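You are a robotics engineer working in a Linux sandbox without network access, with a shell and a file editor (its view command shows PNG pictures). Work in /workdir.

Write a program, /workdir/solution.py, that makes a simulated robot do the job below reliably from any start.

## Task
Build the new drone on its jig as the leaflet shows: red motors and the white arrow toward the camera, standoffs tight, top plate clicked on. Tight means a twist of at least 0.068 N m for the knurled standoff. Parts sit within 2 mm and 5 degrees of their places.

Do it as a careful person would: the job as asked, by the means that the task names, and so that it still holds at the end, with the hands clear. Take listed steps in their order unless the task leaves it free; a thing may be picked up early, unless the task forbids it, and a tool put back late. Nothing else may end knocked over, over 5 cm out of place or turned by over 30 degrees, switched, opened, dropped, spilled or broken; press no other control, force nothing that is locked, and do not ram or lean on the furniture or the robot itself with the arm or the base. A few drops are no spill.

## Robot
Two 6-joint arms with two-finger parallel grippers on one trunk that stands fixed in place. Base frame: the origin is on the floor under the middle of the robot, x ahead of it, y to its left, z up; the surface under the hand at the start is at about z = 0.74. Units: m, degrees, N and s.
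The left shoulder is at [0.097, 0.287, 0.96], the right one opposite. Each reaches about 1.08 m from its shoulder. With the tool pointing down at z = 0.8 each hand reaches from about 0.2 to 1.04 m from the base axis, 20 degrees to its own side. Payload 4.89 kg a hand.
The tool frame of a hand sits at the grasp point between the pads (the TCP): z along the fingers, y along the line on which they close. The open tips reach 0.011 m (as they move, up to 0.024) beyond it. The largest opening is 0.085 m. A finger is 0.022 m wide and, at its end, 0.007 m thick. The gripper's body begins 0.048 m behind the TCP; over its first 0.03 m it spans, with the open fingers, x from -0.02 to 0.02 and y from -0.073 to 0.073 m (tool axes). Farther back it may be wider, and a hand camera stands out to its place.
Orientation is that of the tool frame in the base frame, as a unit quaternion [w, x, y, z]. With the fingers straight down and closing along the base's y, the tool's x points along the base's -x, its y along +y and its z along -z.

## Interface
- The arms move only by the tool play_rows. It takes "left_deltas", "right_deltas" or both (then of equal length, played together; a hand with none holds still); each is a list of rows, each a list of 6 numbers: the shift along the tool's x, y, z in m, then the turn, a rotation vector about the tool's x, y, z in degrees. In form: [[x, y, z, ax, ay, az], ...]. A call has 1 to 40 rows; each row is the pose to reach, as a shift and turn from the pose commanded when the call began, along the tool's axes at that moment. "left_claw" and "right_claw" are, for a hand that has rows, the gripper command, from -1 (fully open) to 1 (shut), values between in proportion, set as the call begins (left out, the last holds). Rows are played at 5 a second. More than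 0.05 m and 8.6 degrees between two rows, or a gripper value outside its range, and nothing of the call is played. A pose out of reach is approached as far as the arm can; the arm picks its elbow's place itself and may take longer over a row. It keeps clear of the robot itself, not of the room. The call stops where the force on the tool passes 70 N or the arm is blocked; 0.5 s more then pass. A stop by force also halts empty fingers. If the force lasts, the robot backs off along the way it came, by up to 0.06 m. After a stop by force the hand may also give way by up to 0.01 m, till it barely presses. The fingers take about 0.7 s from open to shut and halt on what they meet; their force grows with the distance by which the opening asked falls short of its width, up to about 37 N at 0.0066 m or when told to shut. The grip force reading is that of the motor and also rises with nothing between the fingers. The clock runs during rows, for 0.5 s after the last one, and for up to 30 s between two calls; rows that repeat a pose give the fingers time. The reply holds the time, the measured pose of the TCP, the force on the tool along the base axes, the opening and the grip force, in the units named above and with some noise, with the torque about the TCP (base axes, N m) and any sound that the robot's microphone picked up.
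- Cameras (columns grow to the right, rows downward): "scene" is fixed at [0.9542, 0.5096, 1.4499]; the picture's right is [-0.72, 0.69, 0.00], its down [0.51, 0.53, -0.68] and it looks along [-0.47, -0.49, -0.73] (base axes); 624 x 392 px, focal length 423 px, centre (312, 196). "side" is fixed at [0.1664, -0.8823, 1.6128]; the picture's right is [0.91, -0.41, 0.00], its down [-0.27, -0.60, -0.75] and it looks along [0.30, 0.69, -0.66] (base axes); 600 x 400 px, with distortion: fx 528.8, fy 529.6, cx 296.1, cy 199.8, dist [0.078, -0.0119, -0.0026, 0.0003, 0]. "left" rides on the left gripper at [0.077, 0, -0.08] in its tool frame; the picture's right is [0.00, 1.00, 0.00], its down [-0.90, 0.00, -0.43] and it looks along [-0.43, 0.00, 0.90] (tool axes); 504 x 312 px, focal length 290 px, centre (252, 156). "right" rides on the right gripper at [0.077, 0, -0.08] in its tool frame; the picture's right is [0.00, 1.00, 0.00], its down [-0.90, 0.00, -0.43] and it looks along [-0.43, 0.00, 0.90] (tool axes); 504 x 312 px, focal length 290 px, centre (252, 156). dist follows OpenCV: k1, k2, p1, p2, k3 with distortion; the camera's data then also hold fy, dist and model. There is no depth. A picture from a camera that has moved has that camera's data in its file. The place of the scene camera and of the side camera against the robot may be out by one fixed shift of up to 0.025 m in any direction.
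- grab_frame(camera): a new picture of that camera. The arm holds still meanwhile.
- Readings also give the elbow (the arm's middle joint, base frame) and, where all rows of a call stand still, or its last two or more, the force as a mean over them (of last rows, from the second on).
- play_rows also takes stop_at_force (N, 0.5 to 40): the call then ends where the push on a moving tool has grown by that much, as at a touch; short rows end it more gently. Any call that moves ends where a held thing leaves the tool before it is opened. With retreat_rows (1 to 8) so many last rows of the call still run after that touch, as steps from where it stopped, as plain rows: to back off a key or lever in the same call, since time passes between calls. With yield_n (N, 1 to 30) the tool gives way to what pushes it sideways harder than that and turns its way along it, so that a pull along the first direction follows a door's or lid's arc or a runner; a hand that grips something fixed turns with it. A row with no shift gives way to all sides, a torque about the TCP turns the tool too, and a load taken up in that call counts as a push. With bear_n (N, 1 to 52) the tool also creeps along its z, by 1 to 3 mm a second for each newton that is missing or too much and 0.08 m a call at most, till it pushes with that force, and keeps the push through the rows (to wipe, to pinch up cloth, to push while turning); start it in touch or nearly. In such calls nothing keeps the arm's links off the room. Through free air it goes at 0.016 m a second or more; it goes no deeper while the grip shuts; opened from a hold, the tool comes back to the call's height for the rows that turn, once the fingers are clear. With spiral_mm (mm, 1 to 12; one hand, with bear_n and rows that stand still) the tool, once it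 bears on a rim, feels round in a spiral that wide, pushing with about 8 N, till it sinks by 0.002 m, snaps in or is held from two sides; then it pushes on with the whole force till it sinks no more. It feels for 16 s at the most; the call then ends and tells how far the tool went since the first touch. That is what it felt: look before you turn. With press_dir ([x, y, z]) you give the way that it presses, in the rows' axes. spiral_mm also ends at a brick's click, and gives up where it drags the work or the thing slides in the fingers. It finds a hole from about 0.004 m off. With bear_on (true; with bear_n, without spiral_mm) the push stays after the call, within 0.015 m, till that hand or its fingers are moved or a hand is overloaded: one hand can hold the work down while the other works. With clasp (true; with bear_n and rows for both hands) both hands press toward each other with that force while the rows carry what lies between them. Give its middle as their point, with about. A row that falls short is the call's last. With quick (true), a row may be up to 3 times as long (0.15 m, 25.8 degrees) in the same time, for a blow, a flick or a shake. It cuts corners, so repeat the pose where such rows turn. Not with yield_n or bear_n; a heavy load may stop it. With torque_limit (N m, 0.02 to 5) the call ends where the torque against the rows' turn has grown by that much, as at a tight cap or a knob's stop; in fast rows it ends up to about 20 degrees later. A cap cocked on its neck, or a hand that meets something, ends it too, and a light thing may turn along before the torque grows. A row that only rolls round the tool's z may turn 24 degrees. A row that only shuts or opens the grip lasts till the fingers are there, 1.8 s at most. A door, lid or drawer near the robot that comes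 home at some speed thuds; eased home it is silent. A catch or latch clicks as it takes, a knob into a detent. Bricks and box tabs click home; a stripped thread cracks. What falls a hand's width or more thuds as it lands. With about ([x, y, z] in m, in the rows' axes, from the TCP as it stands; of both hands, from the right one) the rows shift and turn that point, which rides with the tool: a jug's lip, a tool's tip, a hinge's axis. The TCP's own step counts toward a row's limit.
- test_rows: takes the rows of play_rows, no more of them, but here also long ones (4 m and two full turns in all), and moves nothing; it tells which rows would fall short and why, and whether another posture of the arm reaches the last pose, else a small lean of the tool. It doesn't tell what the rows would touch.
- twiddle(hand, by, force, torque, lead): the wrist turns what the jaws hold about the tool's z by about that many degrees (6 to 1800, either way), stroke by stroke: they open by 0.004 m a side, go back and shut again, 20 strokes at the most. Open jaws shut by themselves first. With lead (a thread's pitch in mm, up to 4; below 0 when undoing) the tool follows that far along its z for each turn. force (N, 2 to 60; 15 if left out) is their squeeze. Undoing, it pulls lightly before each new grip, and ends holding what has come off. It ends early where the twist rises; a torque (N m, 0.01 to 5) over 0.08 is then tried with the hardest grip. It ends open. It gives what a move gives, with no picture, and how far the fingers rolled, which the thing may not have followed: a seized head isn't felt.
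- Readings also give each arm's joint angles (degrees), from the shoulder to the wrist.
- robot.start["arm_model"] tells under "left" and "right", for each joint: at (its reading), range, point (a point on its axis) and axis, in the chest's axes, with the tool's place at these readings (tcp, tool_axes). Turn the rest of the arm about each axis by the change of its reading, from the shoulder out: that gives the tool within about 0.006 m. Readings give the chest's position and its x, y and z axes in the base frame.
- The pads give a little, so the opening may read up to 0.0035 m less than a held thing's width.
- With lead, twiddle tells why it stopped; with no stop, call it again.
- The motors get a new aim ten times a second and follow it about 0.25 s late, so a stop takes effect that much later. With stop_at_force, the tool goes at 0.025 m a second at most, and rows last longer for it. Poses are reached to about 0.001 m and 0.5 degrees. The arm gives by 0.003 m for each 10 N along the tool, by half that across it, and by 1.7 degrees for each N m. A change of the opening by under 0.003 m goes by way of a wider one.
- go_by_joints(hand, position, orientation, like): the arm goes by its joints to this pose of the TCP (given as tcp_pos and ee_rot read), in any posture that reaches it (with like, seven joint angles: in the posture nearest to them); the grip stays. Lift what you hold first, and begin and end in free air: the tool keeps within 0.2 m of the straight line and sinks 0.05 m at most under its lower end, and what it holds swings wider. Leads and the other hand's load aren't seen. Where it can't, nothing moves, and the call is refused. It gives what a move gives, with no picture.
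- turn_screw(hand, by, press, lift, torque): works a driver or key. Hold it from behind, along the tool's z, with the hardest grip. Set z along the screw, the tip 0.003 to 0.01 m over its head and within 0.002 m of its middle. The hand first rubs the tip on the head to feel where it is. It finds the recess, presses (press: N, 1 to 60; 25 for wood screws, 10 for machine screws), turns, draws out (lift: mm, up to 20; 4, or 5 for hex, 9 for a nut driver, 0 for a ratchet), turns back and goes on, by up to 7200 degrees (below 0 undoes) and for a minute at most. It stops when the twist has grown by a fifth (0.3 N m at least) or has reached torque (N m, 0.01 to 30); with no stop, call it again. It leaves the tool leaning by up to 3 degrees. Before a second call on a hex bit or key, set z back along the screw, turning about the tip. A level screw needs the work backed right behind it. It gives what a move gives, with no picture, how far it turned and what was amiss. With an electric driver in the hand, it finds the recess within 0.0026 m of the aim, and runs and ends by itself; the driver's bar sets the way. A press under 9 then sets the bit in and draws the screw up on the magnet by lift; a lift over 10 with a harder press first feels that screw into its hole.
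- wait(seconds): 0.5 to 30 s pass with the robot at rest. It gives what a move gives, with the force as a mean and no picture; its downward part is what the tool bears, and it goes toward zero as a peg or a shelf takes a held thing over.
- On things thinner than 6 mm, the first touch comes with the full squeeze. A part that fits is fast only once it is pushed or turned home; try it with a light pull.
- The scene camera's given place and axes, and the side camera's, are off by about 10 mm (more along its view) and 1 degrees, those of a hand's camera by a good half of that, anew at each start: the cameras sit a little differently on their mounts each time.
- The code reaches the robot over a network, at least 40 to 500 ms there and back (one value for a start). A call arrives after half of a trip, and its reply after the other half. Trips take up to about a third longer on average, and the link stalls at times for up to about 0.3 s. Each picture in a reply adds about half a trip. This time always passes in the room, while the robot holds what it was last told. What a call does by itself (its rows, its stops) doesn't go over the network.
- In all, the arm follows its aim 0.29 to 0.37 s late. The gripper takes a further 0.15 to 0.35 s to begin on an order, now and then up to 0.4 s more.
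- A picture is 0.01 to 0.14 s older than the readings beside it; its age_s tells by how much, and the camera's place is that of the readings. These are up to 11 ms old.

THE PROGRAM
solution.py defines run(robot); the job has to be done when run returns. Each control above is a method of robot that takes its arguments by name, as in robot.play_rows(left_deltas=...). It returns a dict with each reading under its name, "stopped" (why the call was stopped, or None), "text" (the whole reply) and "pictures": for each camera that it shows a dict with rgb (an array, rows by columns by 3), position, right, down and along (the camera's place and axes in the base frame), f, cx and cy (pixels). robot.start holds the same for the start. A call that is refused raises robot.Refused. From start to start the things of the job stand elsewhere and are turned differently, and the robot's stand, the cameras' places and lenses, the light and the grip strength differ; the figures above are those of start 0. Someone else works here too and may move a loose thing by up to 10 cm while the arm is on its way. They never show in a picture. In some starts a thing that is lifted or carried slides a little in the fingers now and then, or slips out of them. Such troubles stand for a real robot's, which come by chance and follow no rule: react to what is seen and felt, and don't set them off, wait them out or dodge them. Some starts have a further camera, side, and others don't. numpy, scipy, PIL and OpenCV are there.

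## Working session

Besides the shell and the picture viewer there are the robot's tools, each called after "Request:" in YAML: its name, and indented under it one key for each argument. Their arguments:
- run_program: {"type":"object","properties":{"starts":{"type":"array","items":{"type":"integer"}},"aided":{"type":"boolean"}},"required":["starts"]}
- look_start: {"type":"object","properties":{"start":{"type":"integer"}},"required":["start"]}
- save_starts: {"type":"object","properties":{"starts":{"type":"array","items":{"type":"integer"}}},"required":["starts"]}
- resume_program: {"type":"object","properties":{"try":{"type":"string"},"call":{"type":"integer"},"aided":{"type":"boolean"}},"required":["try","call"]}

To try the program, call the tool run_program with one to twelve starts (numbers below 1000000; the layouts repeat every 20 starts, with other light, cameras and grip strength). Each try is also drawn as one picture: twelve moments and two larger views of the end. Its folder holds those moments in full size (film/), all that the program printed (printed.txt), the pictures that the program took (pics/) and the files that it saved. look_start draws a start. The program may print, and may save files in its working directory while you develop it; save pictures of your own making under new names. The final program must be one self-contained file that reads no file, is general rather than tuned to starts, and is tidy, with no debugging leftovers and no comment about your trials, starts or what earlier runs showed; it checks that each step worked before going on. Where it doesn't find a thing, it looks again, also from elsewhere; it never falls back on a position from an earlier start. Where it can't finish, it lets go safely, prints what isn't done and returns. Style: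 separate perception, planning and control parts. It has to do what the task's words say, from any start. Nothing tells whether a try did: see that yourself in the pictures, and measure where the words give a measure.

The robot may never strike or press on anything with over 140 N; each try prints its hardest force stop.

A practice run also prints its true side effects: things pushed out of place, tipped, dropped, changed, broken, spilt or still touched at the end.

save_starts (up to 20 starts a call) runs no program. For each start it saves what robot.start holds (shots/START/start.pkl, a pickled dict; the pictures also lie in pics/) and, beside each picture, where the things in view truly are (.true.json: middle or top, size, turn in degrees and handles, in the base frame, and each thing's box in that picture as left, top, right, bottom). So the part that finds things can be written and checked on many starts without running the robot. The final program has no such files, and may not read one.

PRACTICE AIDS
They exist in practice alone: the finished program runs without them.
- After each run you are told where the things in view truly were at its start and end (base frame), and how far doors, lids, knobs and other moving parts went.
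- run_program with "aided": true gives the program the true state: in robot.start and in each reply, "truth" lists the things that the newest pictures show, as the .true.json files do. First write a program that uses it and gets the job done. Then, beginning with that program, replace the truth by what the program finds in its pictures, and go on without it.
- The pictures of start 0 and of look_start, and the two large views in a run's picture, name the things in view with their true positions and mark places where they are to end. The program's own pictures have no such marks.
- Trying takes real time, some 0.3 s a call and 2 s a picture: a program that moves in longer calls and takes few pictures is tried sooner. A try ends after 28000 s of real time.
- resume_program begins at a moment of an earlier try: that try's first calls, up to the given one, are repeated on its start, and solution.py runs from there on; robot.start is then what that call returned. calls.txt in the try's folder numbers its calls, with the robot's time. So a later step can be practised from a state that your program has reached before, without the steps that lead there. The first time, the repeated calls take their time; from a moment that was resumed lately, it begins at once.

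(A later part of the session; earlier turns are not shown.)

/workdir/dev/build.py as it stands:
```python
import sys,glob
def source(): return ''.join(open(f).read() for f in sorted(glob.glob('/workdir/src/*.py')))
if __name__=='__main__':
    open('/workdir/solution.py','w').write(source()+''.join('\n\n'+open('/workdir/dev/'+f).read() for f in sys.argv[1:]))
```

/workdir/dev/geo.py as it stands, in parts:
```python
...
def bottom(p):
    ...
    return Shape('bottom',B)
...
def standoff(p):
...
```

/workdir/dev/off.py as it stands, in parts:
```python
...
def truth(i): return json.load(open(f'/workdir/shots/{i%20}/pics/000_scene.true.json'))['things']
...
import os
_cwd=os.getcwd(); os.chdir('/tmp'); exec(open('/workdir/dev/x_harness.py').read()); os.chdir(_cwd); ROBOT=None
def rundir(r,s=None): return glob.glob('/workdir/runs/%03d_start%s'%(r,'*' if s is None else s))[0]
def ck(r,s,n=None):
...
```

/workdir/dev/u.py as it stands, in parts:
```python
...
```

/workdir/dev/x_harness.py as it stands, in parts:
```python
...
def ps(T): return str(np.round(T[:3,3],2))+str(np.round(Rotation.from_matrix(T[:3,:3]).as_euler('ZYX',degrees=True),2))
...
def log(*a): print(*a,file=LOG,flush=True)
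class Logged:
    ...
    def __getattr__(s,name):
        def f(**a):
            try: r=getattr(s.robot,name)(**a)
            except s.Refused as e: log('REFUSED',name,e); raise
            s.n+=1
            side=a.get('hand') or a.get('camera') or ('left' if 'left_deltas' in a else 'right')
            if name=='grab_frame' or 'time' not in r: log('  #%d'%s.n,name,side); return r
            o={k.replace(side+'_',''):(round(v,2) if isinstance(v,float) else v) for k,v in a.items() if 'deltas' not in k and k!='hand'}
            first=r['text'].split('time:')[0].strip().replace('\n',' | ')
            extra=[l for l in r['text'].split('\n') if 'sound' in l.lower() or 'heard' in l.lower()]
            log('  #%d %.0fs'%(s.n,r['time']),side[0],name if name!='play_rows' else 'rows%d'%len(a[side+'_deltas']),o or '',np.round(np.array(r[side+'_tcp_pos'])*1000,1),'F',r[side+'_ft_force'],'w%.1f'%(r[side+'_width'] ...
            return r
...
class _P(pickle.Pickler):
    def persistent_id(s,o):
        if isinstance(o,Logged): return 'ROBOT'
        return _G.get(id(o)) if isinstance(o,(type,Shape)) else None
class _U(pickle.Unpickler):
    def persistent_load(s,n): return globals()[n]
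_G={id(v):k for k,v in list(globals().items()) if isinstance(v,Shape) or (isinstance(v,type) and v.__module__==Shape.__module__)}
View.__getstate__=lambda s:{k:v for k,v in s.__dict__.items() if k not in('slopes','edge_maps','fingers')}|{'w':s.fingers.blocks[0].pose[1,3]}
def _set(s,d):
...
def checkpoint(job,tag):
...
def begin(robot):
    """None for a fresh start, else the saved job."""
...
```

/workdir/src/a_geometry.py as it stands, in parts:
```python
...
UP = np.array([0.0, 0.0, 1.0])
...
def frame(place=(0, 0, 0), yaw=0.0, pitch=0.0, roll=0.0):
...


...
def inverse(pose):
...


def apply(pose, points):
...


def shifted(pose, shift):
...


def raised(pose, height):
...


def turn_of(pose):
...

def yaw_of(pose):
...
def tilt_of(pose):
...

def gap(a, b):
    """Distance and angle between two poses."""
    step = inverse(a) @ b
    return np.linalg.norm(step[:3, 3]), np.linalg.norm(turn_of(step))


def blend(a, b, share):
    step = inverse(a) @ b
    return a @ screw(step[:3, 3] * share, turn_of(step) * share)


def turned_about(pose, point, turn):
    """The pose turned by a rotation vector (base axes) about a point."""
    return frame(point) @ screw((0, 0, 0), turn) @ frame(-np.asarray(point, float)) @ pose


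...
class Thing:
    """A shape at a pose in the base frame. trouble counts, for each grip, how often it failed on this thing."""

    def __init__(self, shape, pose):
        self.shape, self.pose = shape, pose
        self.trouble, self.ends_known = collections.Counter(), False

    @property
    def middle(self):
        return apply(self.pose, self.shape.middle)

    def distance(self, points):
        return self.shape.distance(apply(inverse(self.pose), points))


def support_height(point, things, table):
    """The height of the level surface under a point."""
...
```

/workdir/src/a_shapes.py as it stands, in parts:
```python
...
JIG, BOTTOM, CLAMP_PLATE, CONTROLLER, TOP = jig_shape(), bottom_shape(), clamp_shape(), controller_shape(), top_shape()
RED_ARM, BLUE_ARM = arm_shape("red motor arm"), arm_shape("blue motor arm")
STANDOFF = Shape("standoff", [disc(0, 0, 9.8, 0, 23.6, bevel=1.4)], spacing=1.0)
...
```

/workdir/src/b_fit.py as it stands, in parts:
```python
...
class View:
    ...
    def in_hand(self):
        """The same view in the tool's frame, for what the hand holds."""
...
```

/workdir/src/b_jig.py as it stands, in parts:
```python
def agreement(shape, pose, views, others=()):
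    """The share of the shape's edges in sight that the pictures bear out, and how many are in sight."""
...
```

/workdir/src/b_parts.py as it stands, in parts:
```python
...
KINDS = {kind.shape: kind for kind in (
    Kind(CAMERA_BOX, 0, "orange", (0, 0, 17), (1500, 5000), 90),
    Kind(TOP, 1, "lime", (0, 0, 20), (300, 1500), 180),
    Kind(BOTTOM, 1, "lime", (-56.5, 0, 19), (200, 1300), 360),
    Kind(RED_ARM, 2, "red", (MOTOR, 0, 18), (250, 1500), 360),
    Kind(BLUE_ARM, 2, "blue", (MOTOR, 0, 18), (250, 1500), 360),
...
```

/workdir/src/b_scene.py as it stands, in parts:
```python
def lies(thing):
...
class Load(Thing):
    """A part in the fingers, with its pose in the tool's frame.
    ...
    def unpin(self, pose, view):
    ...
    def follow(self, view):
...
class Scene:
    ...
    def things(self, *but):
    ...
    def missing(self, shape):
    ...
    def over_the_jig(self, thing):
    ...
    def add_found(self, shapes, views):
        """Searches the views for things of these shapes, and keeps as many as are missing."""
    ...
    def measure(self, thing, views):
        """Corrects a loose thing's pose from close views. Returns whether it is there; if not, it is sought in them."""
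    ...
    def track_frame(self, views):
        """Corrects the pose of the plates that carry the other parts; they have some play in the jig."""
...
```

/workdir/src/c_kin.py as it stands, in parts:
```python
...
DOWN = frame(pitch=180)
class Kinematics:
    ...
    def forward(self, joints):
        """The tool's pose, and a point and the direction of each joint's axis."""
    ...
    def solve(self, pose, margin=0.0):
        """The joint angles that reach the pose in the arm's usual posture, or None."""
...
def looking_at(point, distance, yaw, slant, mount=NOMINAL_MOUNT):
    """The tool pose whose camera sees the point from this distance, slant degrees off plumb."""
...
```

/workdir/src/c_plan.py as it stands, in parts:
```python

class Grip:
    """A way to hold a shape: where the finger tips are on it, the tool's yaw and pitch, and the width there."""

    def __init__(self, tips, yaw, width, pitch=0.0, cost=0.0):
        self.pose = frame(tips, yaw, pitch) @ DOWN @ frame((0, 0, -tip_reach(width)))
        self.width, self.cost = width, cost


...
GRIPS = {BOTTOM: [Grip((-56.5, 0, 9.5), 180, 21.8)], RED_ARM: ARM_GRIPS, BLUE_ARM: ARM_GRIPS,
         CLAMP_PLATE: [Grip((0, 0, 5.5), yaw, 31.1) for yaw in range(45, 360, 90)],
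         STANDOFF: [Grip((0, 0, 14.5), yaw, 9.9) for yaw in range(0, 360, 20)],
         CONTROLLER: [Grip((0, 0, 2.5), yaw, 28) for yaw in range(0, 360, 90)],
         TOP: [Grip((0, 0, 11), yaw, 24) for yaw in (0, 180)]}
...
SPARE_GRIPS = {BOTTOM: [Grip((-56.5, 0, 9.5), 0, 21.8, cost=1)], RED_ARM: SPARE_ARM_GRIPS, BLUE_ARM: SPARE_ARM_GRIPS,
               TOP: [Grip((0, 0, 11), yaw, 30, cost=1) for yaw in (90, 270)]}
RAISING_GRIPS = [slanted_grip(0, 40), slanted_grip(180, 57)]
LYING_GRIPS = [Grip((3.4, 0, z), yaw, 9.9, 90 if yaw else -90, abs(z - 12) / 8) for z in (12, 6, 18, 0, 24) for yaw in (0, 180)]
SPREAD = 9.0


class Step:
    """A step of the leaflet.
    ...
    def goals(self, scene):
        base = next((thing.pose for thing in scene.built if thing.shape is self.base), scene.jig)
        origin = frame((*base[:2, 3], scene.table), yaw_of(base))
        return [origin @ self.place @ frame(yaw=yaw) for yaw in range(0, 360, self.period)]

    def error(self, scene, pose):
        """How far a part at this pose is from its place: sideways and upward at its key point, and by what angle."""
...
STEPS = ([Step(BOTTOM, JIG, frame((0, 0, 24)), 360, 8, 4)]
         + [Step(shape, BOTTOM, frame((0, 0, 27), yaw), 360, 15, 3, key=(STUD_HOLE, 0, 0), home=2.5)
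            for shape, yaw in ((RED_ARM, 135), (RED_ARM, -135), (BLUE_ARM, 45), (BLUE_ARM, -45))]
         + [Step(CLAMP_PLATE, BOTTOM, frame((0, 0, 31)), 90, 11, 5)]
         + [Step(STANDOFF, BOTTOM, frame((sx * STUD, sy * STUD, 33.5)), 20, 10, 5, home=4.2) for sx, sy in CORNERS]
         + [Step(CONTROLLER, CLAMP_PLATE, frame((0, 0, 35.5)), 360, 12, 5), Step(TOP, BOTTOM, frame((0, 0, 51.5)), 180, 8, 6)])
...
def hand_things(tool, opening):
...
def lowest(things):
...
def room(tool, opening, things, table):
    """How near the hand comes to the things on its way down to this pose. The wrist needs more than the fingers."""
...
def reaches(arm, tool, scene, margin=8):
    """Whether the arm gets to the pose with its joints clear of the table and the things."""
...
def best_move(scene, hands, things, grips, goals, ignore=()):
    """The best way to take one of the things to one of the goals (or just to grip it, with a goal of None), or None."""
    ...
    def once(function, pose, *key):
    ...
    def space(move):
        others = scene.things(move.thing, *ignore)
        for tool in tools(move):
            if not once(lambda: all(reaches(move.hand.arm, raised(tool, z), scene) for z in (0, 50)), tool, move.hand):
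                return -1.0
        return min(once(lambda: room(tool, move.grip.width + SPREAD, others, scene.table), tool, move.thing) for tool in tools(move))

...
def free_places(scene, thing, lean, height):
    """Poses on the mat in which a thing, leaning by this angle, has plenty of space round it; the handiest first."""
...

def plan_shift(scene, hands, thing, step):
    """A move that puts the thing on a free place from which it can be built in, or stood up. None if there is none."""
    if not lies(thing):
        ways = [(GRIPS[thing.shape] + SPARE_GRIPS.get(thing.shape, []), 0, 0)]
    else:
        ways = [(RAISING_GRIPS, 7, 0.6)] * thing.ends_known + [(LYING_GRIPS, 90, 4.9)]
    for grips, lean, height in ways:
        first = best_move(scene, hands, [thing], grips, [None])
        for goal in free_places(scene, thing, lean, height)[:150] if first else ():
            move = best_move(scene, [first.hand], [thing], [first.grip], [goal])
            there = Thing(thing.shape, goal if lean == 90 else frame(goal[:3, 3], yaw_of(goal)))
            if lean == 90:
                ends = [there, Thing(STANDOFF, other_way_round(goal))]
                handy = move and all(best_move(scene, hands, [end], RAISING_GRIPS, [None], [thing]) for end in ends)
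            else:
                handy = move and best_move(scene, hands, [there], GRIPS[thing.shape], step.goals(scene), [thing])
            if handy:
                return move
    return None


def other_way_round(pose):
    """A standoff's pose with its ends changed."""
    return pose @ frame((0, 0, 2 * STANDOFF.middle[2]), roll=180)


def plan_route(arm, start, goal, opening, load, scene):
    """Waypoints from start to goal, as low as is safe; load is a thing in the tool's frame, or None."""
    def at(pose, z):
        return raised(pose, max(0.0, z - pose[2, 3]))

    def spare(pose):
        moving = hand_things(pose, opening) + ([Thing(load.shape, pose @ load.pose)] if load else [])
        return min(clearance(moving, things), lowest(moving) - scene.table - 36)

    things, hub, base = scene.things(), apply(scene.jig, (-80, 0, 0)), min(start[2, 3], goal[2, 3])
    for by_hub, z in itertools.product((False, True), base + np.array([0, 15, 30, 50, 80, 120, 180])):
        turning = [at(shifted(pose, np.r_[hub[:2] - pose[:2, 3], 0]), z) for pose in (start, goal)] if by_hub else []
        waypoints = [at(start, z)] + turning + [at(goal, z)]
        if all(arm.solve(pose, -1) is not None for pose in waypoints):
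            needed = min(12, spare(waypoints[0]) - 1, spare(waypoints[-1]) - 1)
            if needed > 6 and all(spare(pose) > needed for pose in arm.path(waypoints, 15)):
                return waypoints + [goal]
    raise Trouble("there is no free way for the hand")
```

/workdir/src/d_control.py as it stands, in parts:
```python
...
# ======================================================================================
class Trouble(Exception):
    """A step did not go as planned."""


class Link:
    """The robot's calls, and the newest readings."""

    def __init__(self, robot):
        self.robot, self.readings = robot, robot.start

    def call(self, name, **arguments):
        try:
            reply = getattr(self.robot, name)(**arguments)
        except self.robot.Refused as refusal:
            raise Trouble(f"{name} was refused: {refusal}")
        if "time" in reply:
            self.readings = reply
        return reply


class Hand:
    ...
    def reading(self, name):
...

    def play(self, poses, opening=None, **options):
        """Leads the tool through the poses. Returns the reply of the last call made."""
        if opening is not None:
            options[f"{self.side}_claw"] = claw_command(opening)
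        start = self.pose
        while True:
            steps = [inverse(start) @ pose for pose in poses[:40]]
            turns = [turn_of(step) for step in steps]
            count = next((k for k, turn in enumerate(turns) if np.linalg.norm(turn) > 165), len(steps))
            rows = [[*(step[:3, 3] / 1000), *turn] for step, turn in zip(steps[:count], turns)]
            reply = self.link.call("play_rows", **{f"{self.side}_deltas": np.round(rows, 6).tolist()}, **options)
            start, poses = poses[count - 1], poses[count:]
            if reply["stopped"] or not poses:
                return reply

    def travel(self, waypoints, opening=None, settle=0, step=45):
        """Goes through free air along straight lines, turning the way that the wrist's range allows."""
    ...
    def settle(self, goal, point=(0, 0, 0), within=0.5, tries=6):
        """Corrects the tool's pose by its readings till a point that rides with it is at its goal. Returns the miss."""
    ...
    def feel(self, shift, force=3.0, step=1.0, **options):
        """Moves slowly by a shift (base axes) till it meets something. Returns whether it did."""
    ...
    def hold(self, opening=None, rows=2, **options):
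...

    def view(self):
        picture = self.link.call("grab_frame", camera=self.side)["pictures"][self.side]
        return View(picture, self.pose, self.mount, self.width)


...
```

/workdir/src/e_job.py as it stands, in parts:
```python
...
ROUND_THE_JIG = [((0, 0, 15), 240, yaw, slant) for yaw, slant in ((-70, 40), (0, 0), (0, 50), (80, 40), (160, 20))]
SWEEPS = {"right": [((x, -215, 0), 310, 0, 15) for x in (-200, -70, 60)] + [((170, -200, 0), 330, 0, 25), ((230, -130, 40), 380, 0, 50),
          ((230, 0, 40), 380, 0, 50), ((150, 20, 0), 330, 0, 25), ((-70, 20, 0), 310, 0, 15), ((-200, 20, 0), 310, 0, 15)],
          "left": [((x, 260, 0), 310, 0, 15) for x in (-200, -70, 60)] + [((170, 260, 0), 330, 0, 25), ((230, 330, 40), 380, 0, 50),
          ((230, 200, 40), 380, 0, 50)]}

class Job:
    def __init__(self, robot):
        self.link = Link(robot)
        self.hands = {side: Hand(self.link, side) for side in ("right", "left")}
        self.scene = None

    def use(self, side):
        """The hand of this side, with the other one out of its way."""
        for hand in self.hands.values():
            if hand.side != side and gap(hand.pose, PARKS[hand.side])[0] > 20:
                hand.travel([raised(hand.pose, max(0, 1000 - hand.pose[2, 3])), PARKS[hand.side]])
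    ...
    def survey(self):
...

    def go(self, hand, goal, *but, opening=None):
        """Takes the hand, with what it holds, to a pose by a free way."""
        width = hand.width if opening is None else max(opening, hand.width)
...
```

```bash
cd /workdir; python3 - <<'EOF'
p='/workdir/src/a_geometry.py'; s=open(p).read()
s=s.replace("self.trouble, self.ends_known = collections.Counter(), False","self.trouble = collections.Counter()")
open(p,'w').write(s)
p='/workdir/src/c_plan.py'; s=open(p).read()
a=s.index("def plan_shift"); b=s.index("def other_way_round")
s=s[:a]+'''def plan_shift(scene, hands, thing, goals, may_raise=False):
    """A move that puts the thing on a free place from which it can go on to one of the goals, or None.

    A lying standoff is stood up if it may be; else it is laid where that can be done whichever end is its top.
    """
    if lies(thing):
        ways = [(RAISING_GRIPS, 7, 0.6)] * may_raise + [(LYING_GRIPS, 90, 4.9)]
    else:
        ways = [(GRIPS[thing.shape] + SPARE_GRIPS.get(thing.shape, []), 0, 0)]
    for grips, lean, height in ways:
        first = best_move(scene, hands, [thing], grips, [None])
        for place in free_places(scene, thing, lean, height)[:150] if first else ():
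            move = best_move(scene, [first.hand], [thing], [first.grip], [place])
            if lean == 90:
                onward = [(pose, RAISING_GRIPS, [None]) for pose in (place, other_way_round(place))]
            else:
                onward = [(level(place), GRIPS[thing.shape], goals)]
            if move and all(best_move(scene, hands, [Thing(thing.shape, pose)], *rest, [thing]) for pose, *rest in onward):
                return move
    return None


def in_the_way(scene, hands, things, goals):
    """The loose things that keep the hands from taking one of the things to a goal."""
    move = best_move(scene, hands, things, GRIPS[things[0].shape], goals, scene.loose)
    tools = [pose @ move.grip.pose for pose in (move.thing.pose, move.goal)] if move else []
    return [other for other in scene.loose
            if any(other is not move.thing and room(tool, move.grip.width + SPREAD, [other], scene.table) < 3 for tool in tools)]


'''+s[b:]
s=s.replace('''    """Waypoints from start to goal, as low as is safe; load is a thing in the tool's frame, or None."""''','''    """Waypoints from start to goal, as low as is safe, or None. load is what the hand holds, if anything."""''')
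s=s.replace('''    raise Trouble("there is no free way for the hand")''','''    return None''')
s=s.replace("origin = frame((*base[:2, 3], scene.table), yaw_of(base))","origin = level(base, scene.table)")
open(p,'w').write(s)
p='/workdir/src/a_geometry.py'; s=open(p).read()
s=s.replace('''def gap(a, b):''','''def level(pose, z=None):
    return frame((*pose[:2, 3], pose[2, 3] if z is None else z), yaw_of(pose))


def gap(a, b):''')
a=s.index("def blend("); b=s.index("def turned_about")
s=s[:a]+s[b:]
open(p,'w').write(s)
p='/workdir/src/d_control.py'; s=open(p).read()
s=s.replace('''    """The robot's calls, and the newest readings."""''','''    """The robot's calls, the newest readings, and the sounds heard."""''')
s=s.replace("self.robot, self.readings = robot, robot.start","self.robot, self.readings, self.sounds = robot, robot.start, []")
s=s.replace('''            self.readings = reply
''','''            self.readings = reply
        self.sounds += [line for line in reply["text"].splitlines() if line.startswith("heard")]
''')
s=s.replace('''    def play(self, poses''','''    @property
    def holds(self):
        return self.load is not None and self.width > self.load.width * 0.6

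    def play(self, poses''')
s=s.replace('''    def view(self):''','''    def press(self, force, shift=(0, 0, 0), **options):
        """Bears down with a force, while it moves sideways by a shift."""
        down = -UP @ self.pose[:3, :3]
        poses = [shifted(self.pose, np.multiply(shift, share)) for share in (0.5, 1, 1, 1)]
        self.play(poses, bear_n=force, press_dir=down.tolist(), **options)

    def tighten(self):
        """Screws down the standoff between the fingers till the twist is reached twice running. Returns the angle turned."""
        turned = 0
        while turned < 3600:
            reply = self.link.call("twiddle", hand=self.side, by=1800, force=15, torque=TWIST, lead=THREAD_PITCH)
            rolled, stop = abs(reply["fingers rolled"]), reply["stopped"] or ""
            turned += max(rolled, 20)
            if "torque asked for" in stop and rolled < 15:
                return turned
            if "on nothing" in stop:
                raise Trouble("the standoff has left the fingers")
        raise Trouble("the standoff does not get tight")

    def view(self):''')
s=s.replace('''class Trouble(Exception):''','''TWIST, THREAD_PITCH = 0.1, 0.5


class Trouble(Exception):''')
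open(p,'w').write(s)
p='/workdir/src/e_job.py'; s=open(p).read()
s=s[:s.index("    def go(self")]
s+='''    def route(self, hand, goal, opening):
        return plan_route(hand.arm, hand.pose, goal, max(opening or 0, hand.width), hand.load, self.scene)

    def go(self, hand, goal, opening=None):
        """Takes the hand, with what it holds, to a pose by a free way."""
        route = self.route(hand, goal, opening)
        if route is None:
            raise Trouble("there is no free way for the hand")
        hand.travel(route, opening, settle=1)

    # ---------------------------------------------------------------------------- looking
    def view_from(self, hand, poses):
        """The view from the first of these poses that is safe to take, as a list of one or none."""
        scene = self.scene
        for pose in poses:
            if reaches(hand.arm, pose, scene, 3) and room(pose, 85, scene.things(), scene.table + 45) > 9:
                route = self.route(hand, pose, 85)
                if route:
                    hand.travel(route, 85, settle=1)
                    return [hand.view()]
        return []

    def close_views(self, hand, tool):
        views = []
        for x, y in ((-15, -50), (-15, 50), (0, 0)):
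            views += self.view_from(hand, (tool @ frame((x, y * share, -back)) for back in (50, 75, 110, 150) for share in (1, 0.5)))
        if not views:
            raise Trouble("the hand cannot get a close look")
        return views

    def inspect(self, move):
        """Looks closely at a part that is about to be taken. Returns whether it is still there."""
        move.thing.trouble[move.grip] += 1
        views = self.close_views(self.use(move.hand.side), move.thing.pose @ move.grip.pose)
        move.thing.trouble[move.grip] -= 1
        return self.scene.measure(move.thing, views)

    def tell_ends(self, hand, standoff):
        """Finds the dark bore of a lying standoff and makes that end its bottom. Returns whether it could."""
        brightness = []
        for end, outward in ((0, -1), (2 * STANDOFF.middle[2], 1)):
            yaw = np.degrees(np.arctan2(*(-outward * standoff.pose[1::-1, 2])))
            poses = (looking_at(apply(standoff.pose, (0, 0, end)), distance, yaw + turn, slant)
                     for distance, slant in ((165, 45), (200, 38)) for turn in (0, 25, -25))
            brightness += [end_brightness(standoff.pose, end, view, self.scene.things(standoff)) for view in self.view_from(hand, poses)]
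        if len(brightness) < 2 or None in brightness or min(brightness) > 0.75 * max(brightness):
            return False
        if brightness[1] < brightness[0]:
            standoff.pose = other_way_round(standoff.pose)
        return True

    def search(self, shape):
        """Looks for a missing part: round the place where it was last seen, then on the jig, then everywhere."""
        scene, near = self.scene, self.scene.last_seen.pop(shape, None)
        rounds = [(side, SWEEPS[side]) for side in SWEEPS] + [("right", ROUND_THE_JIG)]
        if near is not None:
            x, y, _ = apply(inverse(scene.jig), near)
            side = "left" if near[1] > 0 else "right"
            rounds = [(side, [((x + dx, y + dy, 0), 280, 0, slant) for dx, dy, slant in ((-30, -60, 5), (-30, 60, 5), (40, 0, 30))]),
                      (side, [((x, y, 0), 240, yaw, 35) for yaw in (-90, 0, 90, 160)])] + rounds[::-1]
        wanted, views = scene.missing(shape), []
        for side, sights in rounds:
            hand = self.use(side)
            for place, distance, yaw, slant in sights:
                views += self.view_from(hand, (looking_at(apply(scene.jig, place), distance + more, yaw, slant) for more in (0, 60)))
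            scene.add_found([shape], views)
            if scene.missing(shape) < wanted:
                return

    # --------------------------------------------------------------------------- handling
    def take(self, move):
        """Closes the fingers on a part, and checks by their opening and by a picture that they have it."""
        scene, hand, thing, grip = self.scene, self.use(move.hand.side), move.thing, move.grip
        ground = support_height(thing.middle, scene.fixed, scene.table)
        if tilt_of(thing.pose) < 2 and abs(thing.pose[2, 3] - ground) < 2.2:
            thing.pose = level(thing.pose, ground)
        tool, opening = thing.pose @ grip.pose, grip.width + SPREAD
        thing.trouble[grip] += 1
        self.go(hand, tool @ frame((0, 0, -50)), opening)
        hand.travel([tool @ frame((0, 0, -21))], step=10)
        hand.settle(tool @ frame((0, 0, -21)), within=0.8)
        if hand.feel(tool[:3, 3] - hand.pose[:3, 3], 4, 3) and gap(hand.pose, tool)[0] > 4:
            raise Trouble(f"the fingers met something on their way to the {thing.shape.name}")
        hand.settle(tool, within=0.6, tries=4)
        hand.hold(0)
        load = Load(thing.shape, inverse(hand.pose) @ thing.pose, hand.view(), grip.width)
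        if abs(hand.width - grip.width) > 3.5 or load.score < 0.3:
            hand.hold(opening)
            raise Trouble(f"the fingers missed the {thing.shape.name}")
        scene.loose.remove(thing)
        hand.load, load.trouble = load, thing.trouble

    def carry(self, hand, goal):
        """Lifts the held part and takes it to a pose well over the goal."""
        hand.travel([raised(hand.pose, 35)], step=10)
        self.go(hand, raised(goal, 45) @ inverse(hand.load.pose))

    def watch_load(self, hand):
        if not hand.holds:
            raise Trouble(f"the {hand.load.shape.name} has left the fingers")
        hand.load.follow(hand.view())

    def let_go(self, hand, pose):
        """Counts the held part as loose again, at this pose."""
        thing, hand.load = Thing(hand.load.shape, pose), None
        self.scene.loose.append(thing)
        return thing

    def withdraw(self, hand, opening):
        hand.hold(opening)
        hand.travel([raised(hand.pose, 40)], step=10)

    def put_down(self, hand, place):
        self.carry(hand, place)
        self.watch_load(hand)
        hand.travel([raised(place, 14) @ inverse(hand.load.pose)], step=10)
        hand.settle(raised(place, 14) @ inverse(hand.load.pose), within=1.5)
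        if not hand.feel(-UP * 22, 2.5, 1.5):
            raise Trouble(f"the {hand.load.shape.name} did not come to rest")
        self.let_go(hand, place if tilt_of(place) > 45 else level(place, self.scene.table))
        self.withdraw(hand, hand.width + SPREAD)

    def shift(self, thing, goals):
        """Sets a part down elsewhere, where it is out of the way and handy. Returns False if there is no way to."""
        scene, hands = self.scene, list(self.hands.values())
        move = plan_shift(scene, hands, thing, goals)
        if move is None:
            return False
        if self.inspect(move):
            move = plan_shift(scene, hands, thing, goals, lies(thing) and self.tell_ends(move.hand, thing))
            if move:
                self.take(move)
                self.put_down(move.hand, move.goal)
        return True

    def seat(self, hand, step, goal):
        """Lowers the held part onto its place by feel; where it does not go in, lifts it and tries a little aside."""
        aim = apply(goal, step.key)

        def miss():
            return apply(hand.pose @ hand.load.pose, step.key) - aim

        for nudge in NUDGES:
            self.watch_load(hand)
            hover = shifted(goal, (*nudge, step.entry + 2)) @ inverse(hand.load.pose)
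            hand.travel([hover], step=10)
            hand.settle(hover, apply(hand.load.pose, step.key))
            touched = hand.feel(-UP * (step.entry + 8), 2)
            if touched and miss()[2] > step.home:
                hand.press(step.push, np.r_[nudge - miss()[:2], 0])
            if touched and miss()[2] > step.home and step.push > 4:
                hand.press(step.push, spiral_mm=2)
            if touched and hand.holds and -3 < miss()[2] < step.home and np.hypot(*miss()[:2]) < 2.2:
                return
            hand.travel([raised(hand.pose, step.entry + 6 - miss()[2])], step=6)
        raise Trouble(f"the {step.shape.name} does not go into its place")

    def check(self, hand, step, part):
        """Looks at a part that has been put in. Returns whether it sits in its place."""
        middle = (part.middle + self.scene.jig[:3, 3] * (1, 1, 0) + UP * part.middle[2]) / 2
        yaws = yaw_of(hand.pose) + np.array([0, 30, -30])
        tools = [frame(middle + UP * 15, yaw + 180) @ DOWN for yaw in yaws]
        views = self.close_views(hand, next((tool for tool in tools if reaches(hand.arm, tool, self.scene, 12)), tools[0]))
        self.scene.track_frame(views)
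        if not self.scene.measure(part, views):
            return False
        aside, high, angle = step.error(self.scene, part.pose)
        return aside < 1.9 and abs(high) < 2.2 and angle < 3.5

    def build_in(self, step, move):
        """Takes the part, puts it in its place, fastens it and checks it. Returns whether all is well."""
        hand, (aside, high, angle) = move.hand, step.error(self.scene, move.thing.pose)
        self.take(move)
        self.link.sounds.clear()
        if aside > 1.9 or abs(high) > step.home or angle > 3.5:
            self.carry(hand, move.goal)
            self.seat(hand, step, move.goal)
        if step.shape is TOP:
            hand.press(15)
            if not any("snap" in sound for sound in self.link.sounds):
                raise Trouble("the top plate has not clicked")
        part = self.let_go(hand, move.goal)
        if step.shape is STANDOFF:
            hand.tighten()
        self.withdraw(hand, hand.width + (4 if step.shape in (CLAMP_PLATE, STANDOFF) else SPREAD))
        if not self.check(hand, step, part):
            return False
        self.scene.loose.remove(part)
        self.scene.built.append(part)
        return True

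    def recover(self):
        """Brings the hands up clear of the work, and empty."""
        scene = self.scene
        for hand in self.hands.values():
            if hand.load and not hand.holds:
                scene.last_seen[hand.load.shape], hand.load = hand.pose[:3, 3], None
            if not hand.load and hand.reading("gripper_force") > 5:
                hand.hold(hand.width + SPREAD)
            rise = scene.table + 95 - lowest(hand_things(hand.pose, hand.width))
            if rise > 0:
                hand.travel([raised(hand.pose, rise)], step=10)
            if hand.load:
                held = Thing(hand.load.shape, hand.pose @ hand.load.pose)
                grip = Grip((0, 0, 0), 0, hand.load.width)
                grip.pose = inverse(hand.load.pose)
                for place in free_places(scene, held, *((90, 4.9) if lies(held) else (0, 0)))[:150]:
                    tool = place @ grip.pose
                    if reaches(hand.arm, tool, scene) and room(tool, hand.width + SPREAD, scene.things(), scene.table - 3) > 5:
                        self.put_down(hand, place)
                        break

    # -------------------------------------------------------------------------- the steps
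    def advance(self, step):
        """Does the next thing that a step needs. Returns whether the step is done."""
        scene, hands, goals = self.scene, list(self.hands.values()), step.goals(self.scene)
        parts = [thing for thing in scene.loose if thing.shape is step.shape]
        for shape in [shape for shape in scene.last_seen if scene.missing(shape) > 0] or [step.shape] * (not parts):
            self.search(shape)
            return False
        if any(self.shift(thing, [None]) for thing in scene.loose if thing not in parts and scene.over_the_jig(thing)):
            return False
        standing = [part for part in parts if not lies(part)]
        move = best_move(scene, hands, standing, GRIPS[step.shape], goals)
        if move is None:
            for thing in (in_the_way(scene, hands, standing, goals) if standing else []) + parts:
                if self.shift(thing, goals if thing in parts else [None]):
                    return False
            raise Trouble(f"there is no way to grip the {step.shape.name}")
        if self.inspect(move):
            move = best_move(scene, [move.hand], [move.thing], [move.grip], step.goals(scene))
            return bool(move) and self.build_in(step, move)
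        return False

    def carry_out(self, step):
        """Works at a step till it is done. Returns False if it cannot be."""
        troubled = False
        for _ in range(20):
            try:
                if troubled:
                    self.recover()
                    troubled = False
                if self.advance(step):
                    return True
            except Trouble as trouble:
                print(f"Trying again: {trouble}.")
                troubled = True
        return False

    def finish(self):
        """Puts down whatever is still held, and takes the hands away."""
        if self.scene:
            self.recover()
        for side in self.hands:
            self.use(side)


def run(robot):
    job, steps = Job(robot), list(STEPS)
    try:
        job.survey()
        while steps and job.carry_out(steps[0]):
            steps.pop(0)
        job.finish()
    except Trouble as trouble:
        print(f"Stopped: {trouble}.")
    print("Not built in: " + ", ".join(step.shape.name for step in steps) if steps else "The drone is built.")
'''
s=s.replace('''

class Job:''','''
NUDGES = np.array([(0, 0), (0, 0), (0.8, 0), (-0.8, 0), (0, 0.8), (0, -0.8)])


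class Job:''')
s=s.replace('''                grip = Grip((0, 0, 0), 0, hand.load.width)
                grip.pose = inverse(hand.load.pose)
''','').replace("tool = place @ grip.pose\n","tool = place @ inverse(hand.load.pose)\n")
s=s.replace("hand.load, load.trouble = load, thing.trouble","hand.load = load")
open(p,'w').write(s)
EOF
cat >> dev/x_harness.py <<'EOF'
EOF
cat > dev/x_job.py <<'EOF'
def _wrap(cls,name,after=None,before=None):
    f=getattr(cls,name)
    def g(s,*a,**k):
        c=before(s,*a,**k) if before else None
        r=f(s,*a,**k)
        if after: after(s,r,c,*a,**k)
        return r
    setattr(cls,name,g)
def _rel(T): return ps(inverse(JOB.scene.jig)@T)
def _tip(L,p): return np.round(np.r_[apply(p@inverse(L.first),L.pivot)-L.pivot,turn_of(p@inverse(L.first))],1)
_wrap(Scene,'measure',lambda s,r,c,t,V:log('measure',t.shape.name,c,'->',r,_rel(t.pose),[round(agreement(t.shape,t.pose,[v],s.things(t))[0],2) for v in V]),lambda s,t,V:_rel(t.pose))
_wrap(Scene,'track_frame',lambda s,r,c,V:log('frame',*[_rel(t.pose) for t in s.built if t.shape in(BOTTOM,CLAMP_PLATE)]))
_wrap(Scene,'add_found',lambda s,r,c,sh,V:[log('found',t.shape.name,_rel(t.pose),'%.2f'%t.score) for t in s.loose[c:]],lambda s,sh,V:len(s.loose))
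def _li(s,r,c,shape,pose,view,w): s.first=pose; log('load',shape.name,ps(pose),'pin',_tip(s,s.pose),'%.2f'%s.score,'free',_tip(s,s.unpinned))
_wrap(Load,'__init__',_li)
def _lf(s,r,c,view):
    f=s.unpin(s.unpinned,view.in_hand()); log('follow',s.shape.name,'SLID' if c is not s.unpinned else '','pin',_tip(s,s.pose),'%.2f'%s.score,'free',_tip(s,f),'%.2f'%agreement(s.shape,f,[view.in_hand()])[0])
_wrap(Load,'follow',_lf,lambda s,v:s.unpinned)
_AIM=[None]
def _m(h,r,c,*a,**k):
    if _AIM[0] and h.load: st,g=_AIM[0]; log('   miss',np.round(apply(h.pose@h.load.pose,st.key)-apply(g,st.key),1))
for _n in('settle','feel','press'): _wrap(Hand,_n,_m)
_wrap(Job,'seat',lambda s,r,c,*a:_AIM.__setitem__(0,None),lambda s,h,st,g:(log('SEAT',st.shape.name,_rel(g)),_AIM.__setitem__(0,(st,g))))
_wrap(Job,'recover',None,lambda s:(log('RECOVER'),_AIM.__setitem__(0,None)))
_wrap(Job,'take',None,lambda s,m:log('TAKE',m.hand.side,m.thing.shape.name,_rel(m.thing.pose),'grip',ps(m.grip.pose),'to',m.goal is not None and _rel(m.goal)))
_wrap(Job,'search',None,lambda s,sh:log('SEARCH',sh.name,s.scene.last_seen.get(sh)))
_wrap(Job,'tell_ends',lambda s,r,c,*a:log('ENDS',r))
_wrap(Job,'check',lambda s,r,c,h,st,p:log('CHECK',st.shape.name,r,np.round(st.error(s.scene,p.pose),2)))
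_wrap(Hand,'tighten',lambda s,r,c:log('TIGHT',r))
_eb=end_brightness
def end_brightness(*a): r=_eb(*a); log('end',r); return r
_T=Trouble.__init__
def _ti(s,*a): log('TROUBLE',*a); _T(s,*a)
Trouble.__init__=_ti
def print(*a,**k):
    import builtins
    if 'file' in k: builtins.print(*a,**k)
def run(robot):
    global JOB
    JOB=job=begin(robot)
    try:
        if job is None:
            JOB=job=Job(ROBOT); job.survey(); log('jig',ps(job.scene.jig),[t.shape.name for t in job.scene.fixed],'MISSING',[s.name for s in KINDS if job.scene.missing(s)>0])
            job.link.call('wait',seconds=0.5); checkpoint(job,'survey')
        while len(job.scene.built)<len(STEPS):
            t=time.process_time(); ok=job.carry_out(STEPS[len(job.scene.built)]); log('STEP',len(job.scene.built),ok,'cpu %.0f'%(time.process_time()-t))
            if not ok: break
            job.link.call('wait',seconds=0.5); checkpoint(job,'step')
        if 'extra' in globals(): extra(job)
        job.finish(); log('END',len(job.scene.built))
    except Exception: log(traceback.format_exc()); log('END crash')
EOF
python3 - <<'EOF'
p='/workdir/dev/x_harness.py'; s=open(p).read()
s=s.replace("return _G.get(id(o)) if isinstance(o,(type,Shape)) else None","return _G.get(id(o)) if isinstance(o,(type,Shape,Grip)) else None")
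s=s.replace("def persistent_load(s,n): return globals()[n]","def persistent_load(s,n): return eval(n)")
s=s.replace("View.__getstate__","_G.update({id(g):'GRIPS[%s][%d]'%(_G[id(sh)],k) for sh in GRIPS for k,g in enumerate(GRIPS[sh])})\nView.__getstate__",1)
s=s.replace("first[:400],*extra)","first[:400],*extra,r.get('fingers rolled',''))")
open(p,'w').write(s)
EOF
cat > dev/t11.py <<'EOF'
# offline planning on true layouts
from off import *
job0=ck(10,0)
def layout(i):
    T=truth(i); box=[t for t in T if t['name']=='camera box'][0]
    return T
print(json.dumps(truth(9))[:900])
EOF
cd dev; cat t8.py; python3 t11.py
```

```text
from off import *
N={'bottom plate':'B','red motor arm':'R','blue motor arm':'U','clamp plate':'C','flight controller':'F','top plate':'T','standoff':'s'}
for i in range(20):
    T=truth(i); J=np.array([x for x in T if x['name']=='camera box'][0]['centre'])*1000+[90,-375,-10]
    out=[]
    for k,n in N.items():
        for t in T:
            if k in t['name']:
                c=np.array(t['centre'])*1000-J
                out.append('%s(%d,%d,%d%s%s)'%(n,*c,'' if n=='s' else ' y%d'%t['yaw'],' t%d'%t['tilt'] if t.get('tilt',0)>1 else ''))
    print(i,'J(%d,%d)'%tuple(J[:2]),' '.join(out))
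[{"name": "bottom plate", "centre": [0.497, 0.155, 0.763], "size": [0.056, 0.145, 0.024], "yaw": 58.0, "tilt": 7, "foot_top_z": [0.742, 0.784], "box": [192, 172, 257, 192]}, {"name": "red motor arm", "centre": [0.534, -0.401, 0.76], "size": [0.118, 0.029, 0.04], "yaw": 111.0, "tilt": 0, "foot_top_z": [0.74, 0.78], "box": [340, 327, 409, 387]}, {"name": "red motor arm", "centre": [0.757, 0.191, 0.76], "size": [0.118, 0.029, 0.04], "yaw": -97.0, "tilt": 0, "foot_top_z": [0.74, 0.78], "box": [308, 145, 331, 168]}, {"name": "blue motor arm", "centre": [0.787, 0.053, 0.76], "size": [0.118, 0.029, 0.04], "yaw": 88.0, "tilt": 0, "foot_top_z": [0.74, 0.78], "box": [342, 156, 372, 193]}, {"name": "blue motor arm", "centre": [0.698, -0.265, 0.76], "size": [0.118, 0.029, 0.04], "yaw": 8.0, "tilt": 0, "foot_top_z": [0.74, 0.78], "box": [381, 246, 434, 288]}, {"name": "clamp plate", "centre": [0.783,
```

```bash
cd /workdir/dev; cat > t11.py <<'EOF'
# offline planning on true layouts
from off import *
job0=ck(16,0,356); J0=job0.scene.jig
N={'bottom plate':(BOTTOM,90),'red motor arm':(RED_ARM,0),'blue motor arm':(BLUE_ARM,0),'clamp plate':(CLAMP_PLATE,0),'flight controller':(CONTROLLER,90),'top plate':(TOP,90),'knurled standoff':(STANDOFF,0)}
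def scene_of(i):
    T=truth(i); J=frame(np.array([x for x in T if x['name']=='camera box'][0]['centre'])*1000+[90,-375,-10])
    sc=copy.copy(job0.scene); sc.jig=J; sc.table=740.; sc.last_seen={}; sc.built=[]; sc.loose=[]
    sc.fixed=[Thing(t.shape,J@inverse(J0)@t.pose) for t in job0.scene.fixed]
    for t in T:
        if t['name'] in N:
            sh,dy=N[t['name']]; R=frame(yaw=t['yaw']+dy,pitch=90 if sh is STANDOFF and t.get('tilt',0)>45 else 0)
            p=shifted(R,np.array(t['centre'])*1000-apply(R,sh.middle))
            if t.get('tilt',0)<2 and p[2,3]<742: p[2,3]=740
            sc.loose.append(Thing(sh,p))
    return sc
if __name__=='__main__':
  hands=list(job0.hands.values())
  for i in map(int,sys.argv[1:]):
    sc=scene_of(i); out=[]; t0=time.time()
    def shift(th,goals):
        m=plan_shift(sc,hands,th,goals,lies(th) and getattr(th,'moved',0))
        if m: out.append('[shift %s %s]'%(th.shape.name[:4],m.hand.side[0])); th.pose=m.goal if tilt_of(m.goal)>45 else level(m.goal,740); th.moved=1
        return m
    for st in STEPS:
        for k in range(8):
            goals=st.goals(sc); parts=[t for t in sc.loose if t.shape is st.shape]
            if not parts: out.append('NONE'); break
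            if any(shift(t,[None]) for t in sc.loose if t not in parts and sc.over_the_jig(t)): continue
            S=[p for p in parts if not lies(p)]; m=best_move(sc,hands,S,GRIPS[st.shape],goals)
            if m is None:
                if any(shift(t,goals if t in parts else [None]) for t in (in_the_way(sc,hands,S,goals) if S else [])+parts): continue
                out.append('FAIL '+st.shape.name); break
            out.append('%s%s%d/%d'%(st.shape.name[:2],m.hand.side[0].upper(),*[room(p@m.grip.pose,m.grip.width+SPREAD,sc.things(m.thing),740) for p in (m.thing.pose,m.goal)]))
            sc.loose.remove(m.thing); m.thing.pose=m.goal; sc.built.append(m.thing); break
    print(i,'%.0fs'%(time.time()-t0),' '.join(out),flush=True)
EOF
(python3 t11.py 0 1 2 3 4 5 6 7 8 9 > /tmp/a.txt 2>&1 &) ; python3 t11.py 10 11 12 13 14 15 16 17 18 19; sleep 5; cat /tmp/a.txt
```

```text
10 65s boL17/3 reR17/4 FAIL red motor arm blL17/4 blR17/4 FAIL clamp plate stR17/9 stL17/9 stL11/9 stL17/9 flR3/5 toR17/8
11 80s boR17/3 reR17/4 reL17/4 blL17/4 FAIL blue motor arm FAIL clamp plate stL10/9 stL15/9 stR9/8 FAIL standoff flR17/5 toR17/8
12 60s [shift stan r] boR17/3 reL17/4 reR17/4 blR17/4 [shift blue l] blL17/4 FAIL clamp plate stR17/9 stL17/9 stR17/9 stL17/9 flR7/5 toR17/8
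13 66s boL9/3 reR17/4 [shift red  l] reL17/4 blL17/4 [shift blue r] blR17/4 FAIL clamp plate stL17/9 stL17/9 stL17/9 FAIL standoff flR17/5 toR17/8
14 62s boL13/3 reR5/4 [shift red  l] reL17/4 blL17/4 blR17/4 FAIL clamp plate stL13/9 stL16/9 stR15/9 FAIL standoff FAIL flight controller toR17/7
15 68s [shift stan r] boL17/3 reR17/4 [shift red  l] reL17/4 blL17/4 blR17/4 FAIL clamp plate stR17/9 stR15/9 stR8/9 stR6/9 flR17/5 toR17/8
16 65s [shift stan l] boL9/3 reL17/4 [shift red  r] reR17/4 blL17/4 FAIL blue motor arm FAIL clamp plate stL17/9 stL15/9 stR17/9 stL8/9 flR17/5 toR17/8
17 62s [shift stan l] boL17/3 reL17/4 reR10/4 blL11/4 FAIL blue motor arm FAIL clamp plate stL14/9 stL13/9 stR13/9 stL14/9 flR10/5 toR17/7
Still running in the background as job /tmp/bash_jobs.1000/36bf215366b0 (pid 2255).
```

```bash
cd /workdir; kill -- -$(cat /tmp/bash_jobs.1000/36bf215366b0/pid); pkill -f t11.py; python3 - <<'EOF'
p='/workdir/src/c_plan.py'; s=open(p).read()
def rep(a,b):
    global s
    assert a in s,a
    s=s.replace(a,b)
rep('''and the width there."""

    def __init__(self, tips, yaw, width, pitch=0.0, cost=0.0):''','''and the width there.

    The fingers come down at the first of the openings, and let go at the second.
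    """

    def __init__(self, tips, yaw, width, pitch=0.0, cost=0.0, release=SPREAD):''')
rep("self.width, self.cost = width, cost","self.width, self.cost, self.openings = width, cost, (width + SPREAD, width + release)")
rep("SPREAD = 9.0\n","")
rep("class Grip:","SPREAD = 9.0\n\n\nclass Grip:")
rep("Grip((0, 0, 5.5), yaw, 31.1)","Grip((0, 0, 7.5), yaw, 31.1, release=4)")
rep('''        return min(once(lambda: room(tool, move.grip.width + SPREAD, others, scene.table), tool, move.thing) for tool in tools(move))''',
'''        return min(once(lambda: room(tool, opening, others, scene.table), tool, move.thing)
                   for tool, opening in zip(tools(move), move.grip.openings))''')
open(p,'w').write(s)
p='/workdir/src/e_job.py'; s=open(p).read()
rep("tool, opening = thing.pose @ grip.pose, grip.width + SPREAD","tool, opening = thing.pose @ grip.pose, grip.openings[0]")
rep("self.withdraw(hand, hand.width + (4 if step.shape in (CLAMP_PLATE, STANDOFF) else SPREAD))","self.withdraw(hand, move.grip.openings[1])")
open(p,'w').write(s)
EOF
cd dev; cat > t12.py <<'EOF'
from t11 import *
hands=list(job0.hands.values())
for i,sh in ((10,RED_ARM),(11,BLUE_ARM),(17,BLUE_ARM),(11,STANDOFF),(14,CONTROLLER),(14,STANDOFF)):
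    sc=scene_of(i)
    for t in sc.loose:
        if t.shape is sh:
            print(i,sh.name,ps(inverse(sc.jig)@frame(t.middle,yaw_of(t.pose))))
            for g in (LYING_GRIPS if lies(t) else GRIPS[sh]+SPARE_GRIPS.get(sh,[]))[::2 if sh is STANDOFF else 1]:
                tool=t.pose@g.pose
                print('  %d:%.0f'%(yaw_of(tool),room(tool,g.openings[0],sc.things(t),740)),''.join(h.side[0]*reaches(h.arm,tool,sc)+h.side[0].upper()*(h.arm.solve(tool,8) is not None) for h in hands),end='')
            print()
h=hands[0]; j=h.arm.solve(frame((646,0,790))@DOWN); print(h.arm.forward(j)[1],h.arm.limits)
EOF
timeout 500 python3 t12.py
```

```text
10 red motor arm [  27.   -194.     19.45][-85.   0.   0.]
  95:17 rRlL  124:17 rRlL  154:17 rRlL  -175:17 rRlL  -145:17 rRlL  -115:17 rRlL  -85:17 rRlL  -55:17 rRlL  -25:17 rR  4:17 lL  35:17 rRlL  64:17 rRlL
10 red motor arm [131.   -19.    19.45][106.   0.   0.]
  -74:1 rRlL  -44:-4 rRlL  -14:-11 rR  15:-12 lL  45:1 rRlL  75:1 rRlL  105:1 rRlL  136:1 rRlL  165:1 rRlL  -164:1 rRlL  -134:1 rRlL  -104:1 rRlL
11 blue motor arm [ 84.   173.    19.45][29.  0.  0.]
  -151:17 lL  -121:17 lL  -91:17 lL  -61:16 lL  -31:-6 lL  0:-4   28:-4 lL  59:17 lL  88:17 lL  119:17 lL  149:17 lL  178:17 lL
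11 blue motor arm [ 139.   -171.     19.45][79.  0.  0.]
  -101:-20 rR  -71:-21 rR  -41:-8 rR  -11:-31 rR  18:-27   49:-28 rR  79:-21 rR  109:-21 rR  138:-8 rR  169:-8 rR  -160:-11 rR  -131:-5 rR
17 blue motor arm [159.   335.    19.45][-122.    0.    0.]
  58:11 lL  88:14 lL  118:14 lL  148:17 lL  178:17 lL  -151:17 lL  -122:14 lL  -91:14 lL  -62:12 lL  -32:-10 lL  -1:-8   27:-9 lL
17 blue motor arm [151.   -86.    19.45][-100.    0.    0.]
  80:-18 rRlL  110:-18 rRlL  140:-4 rRlL  169:-4 rRlL  -160:-7 rRlL  -130:-0 rRlL  -100:-17 rRlL  -70:-18 rRlL  -40:-4 rR  -10:-27 rRlL  20:-27 lL  49:-23 rRlL
11 standoff [-1. 24. 20.][41.  0.  0.]
  -139:-1 rRlL  -99:-1 rRlL  -59:-1 rRlL  -19:-1 rR  20:-1 lL  61:-1 rRlL  100:-1 rRlL  140:-1 rRlL  -179:-1 rRlL
11 standoff [-162.  -209.    11.8][31.  0.  0.]
  -149:3 rRlL  -109:5 rRlL  -69:5 rRlL  -29:3 rRlL  10:3 lL  50:3 rRlL  90:9 rRlL  130:3 rRlL  170:3 rRlL
11 standoff [-150.   299.    11.8][-180.    0.    0.]
  0:11 rR  40:12 lL  80:17 rRlL  119:12 rRlL  160:10 rRlL  -160:10 rRlL  -120:17 rRlL  -80:17 rRlL  -40:11 rRlL
11 standoff [138.   30.   11.8][136.   0.   0.]
  -43:-17 rRlL  -3:-21 rRlL  36:-18 rRlL  75:-1 rRlL  116:0 rRlL  156:10 rRlL  -164:10 rRlL  -124:1 rRlL  -84:-1 rRlL
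14 flight controller [ -58.   -123.      5.45][125.   0.   0.]
  -54:-3 rRlL  34:-5 rRlL  125:-3 rRlL  -145:-5 rRlL
14 standoff [137.   23.   11.8][72.  0.  0.]
  -108:-1 rRlL  -68:0 rRlL  -28:-24 rR  11:-25 rRlL  52:-4 rRlL  92:-0 rRlL  131:8 rRlL  172:14 rRlL  -148:11 rRlL
14 standoff [-99. 118.   5.][-1.19  0.    0.  ]
  178:-3 rRlL  178:-3 rRlL  178:-3 rRlL  178:-2 rRlL  178:-3 rRlL
14 standoff [-132.   -11.    11.8][32.  0.  0.]
  -148:12 rRlL  -108:11 rRlL  -68:11 rRlL  -28:13 rR  11:16 rRlL  51:11 rRlL  91:13 rRlL  131:11 rRlL  172:17 rRlL
14 standoff [132.  -52.   11.8][-25.   0.   0.]
  155:10 rRlL  -165:11 rRlL  -125:2 rRlL  -85:-0 rRlL  -45:-16 rRlL  -5:-21 rRlL  34:-18 rRlL  74:-1 rRlL  114:1 rRlL
[[  60.         -420.1         959.9       ]
 [   1.90307257 -294.92121976  959.9       ]
 [ 324.205365   -289.69975784 1266.24232262]
 [ 608.92660015 -157.36011339 1031.60043217]
 [ 555.40048371  -42.16169821 1031.60043219]
 [ 646.09886097   -0.10035856  931.60019185]] [[-170.  170.]
 [ -95.  112.]
 [   2.  164.]
 [ -66.  273.]
 [-170.  170.]
 [-175.  175.]]
```

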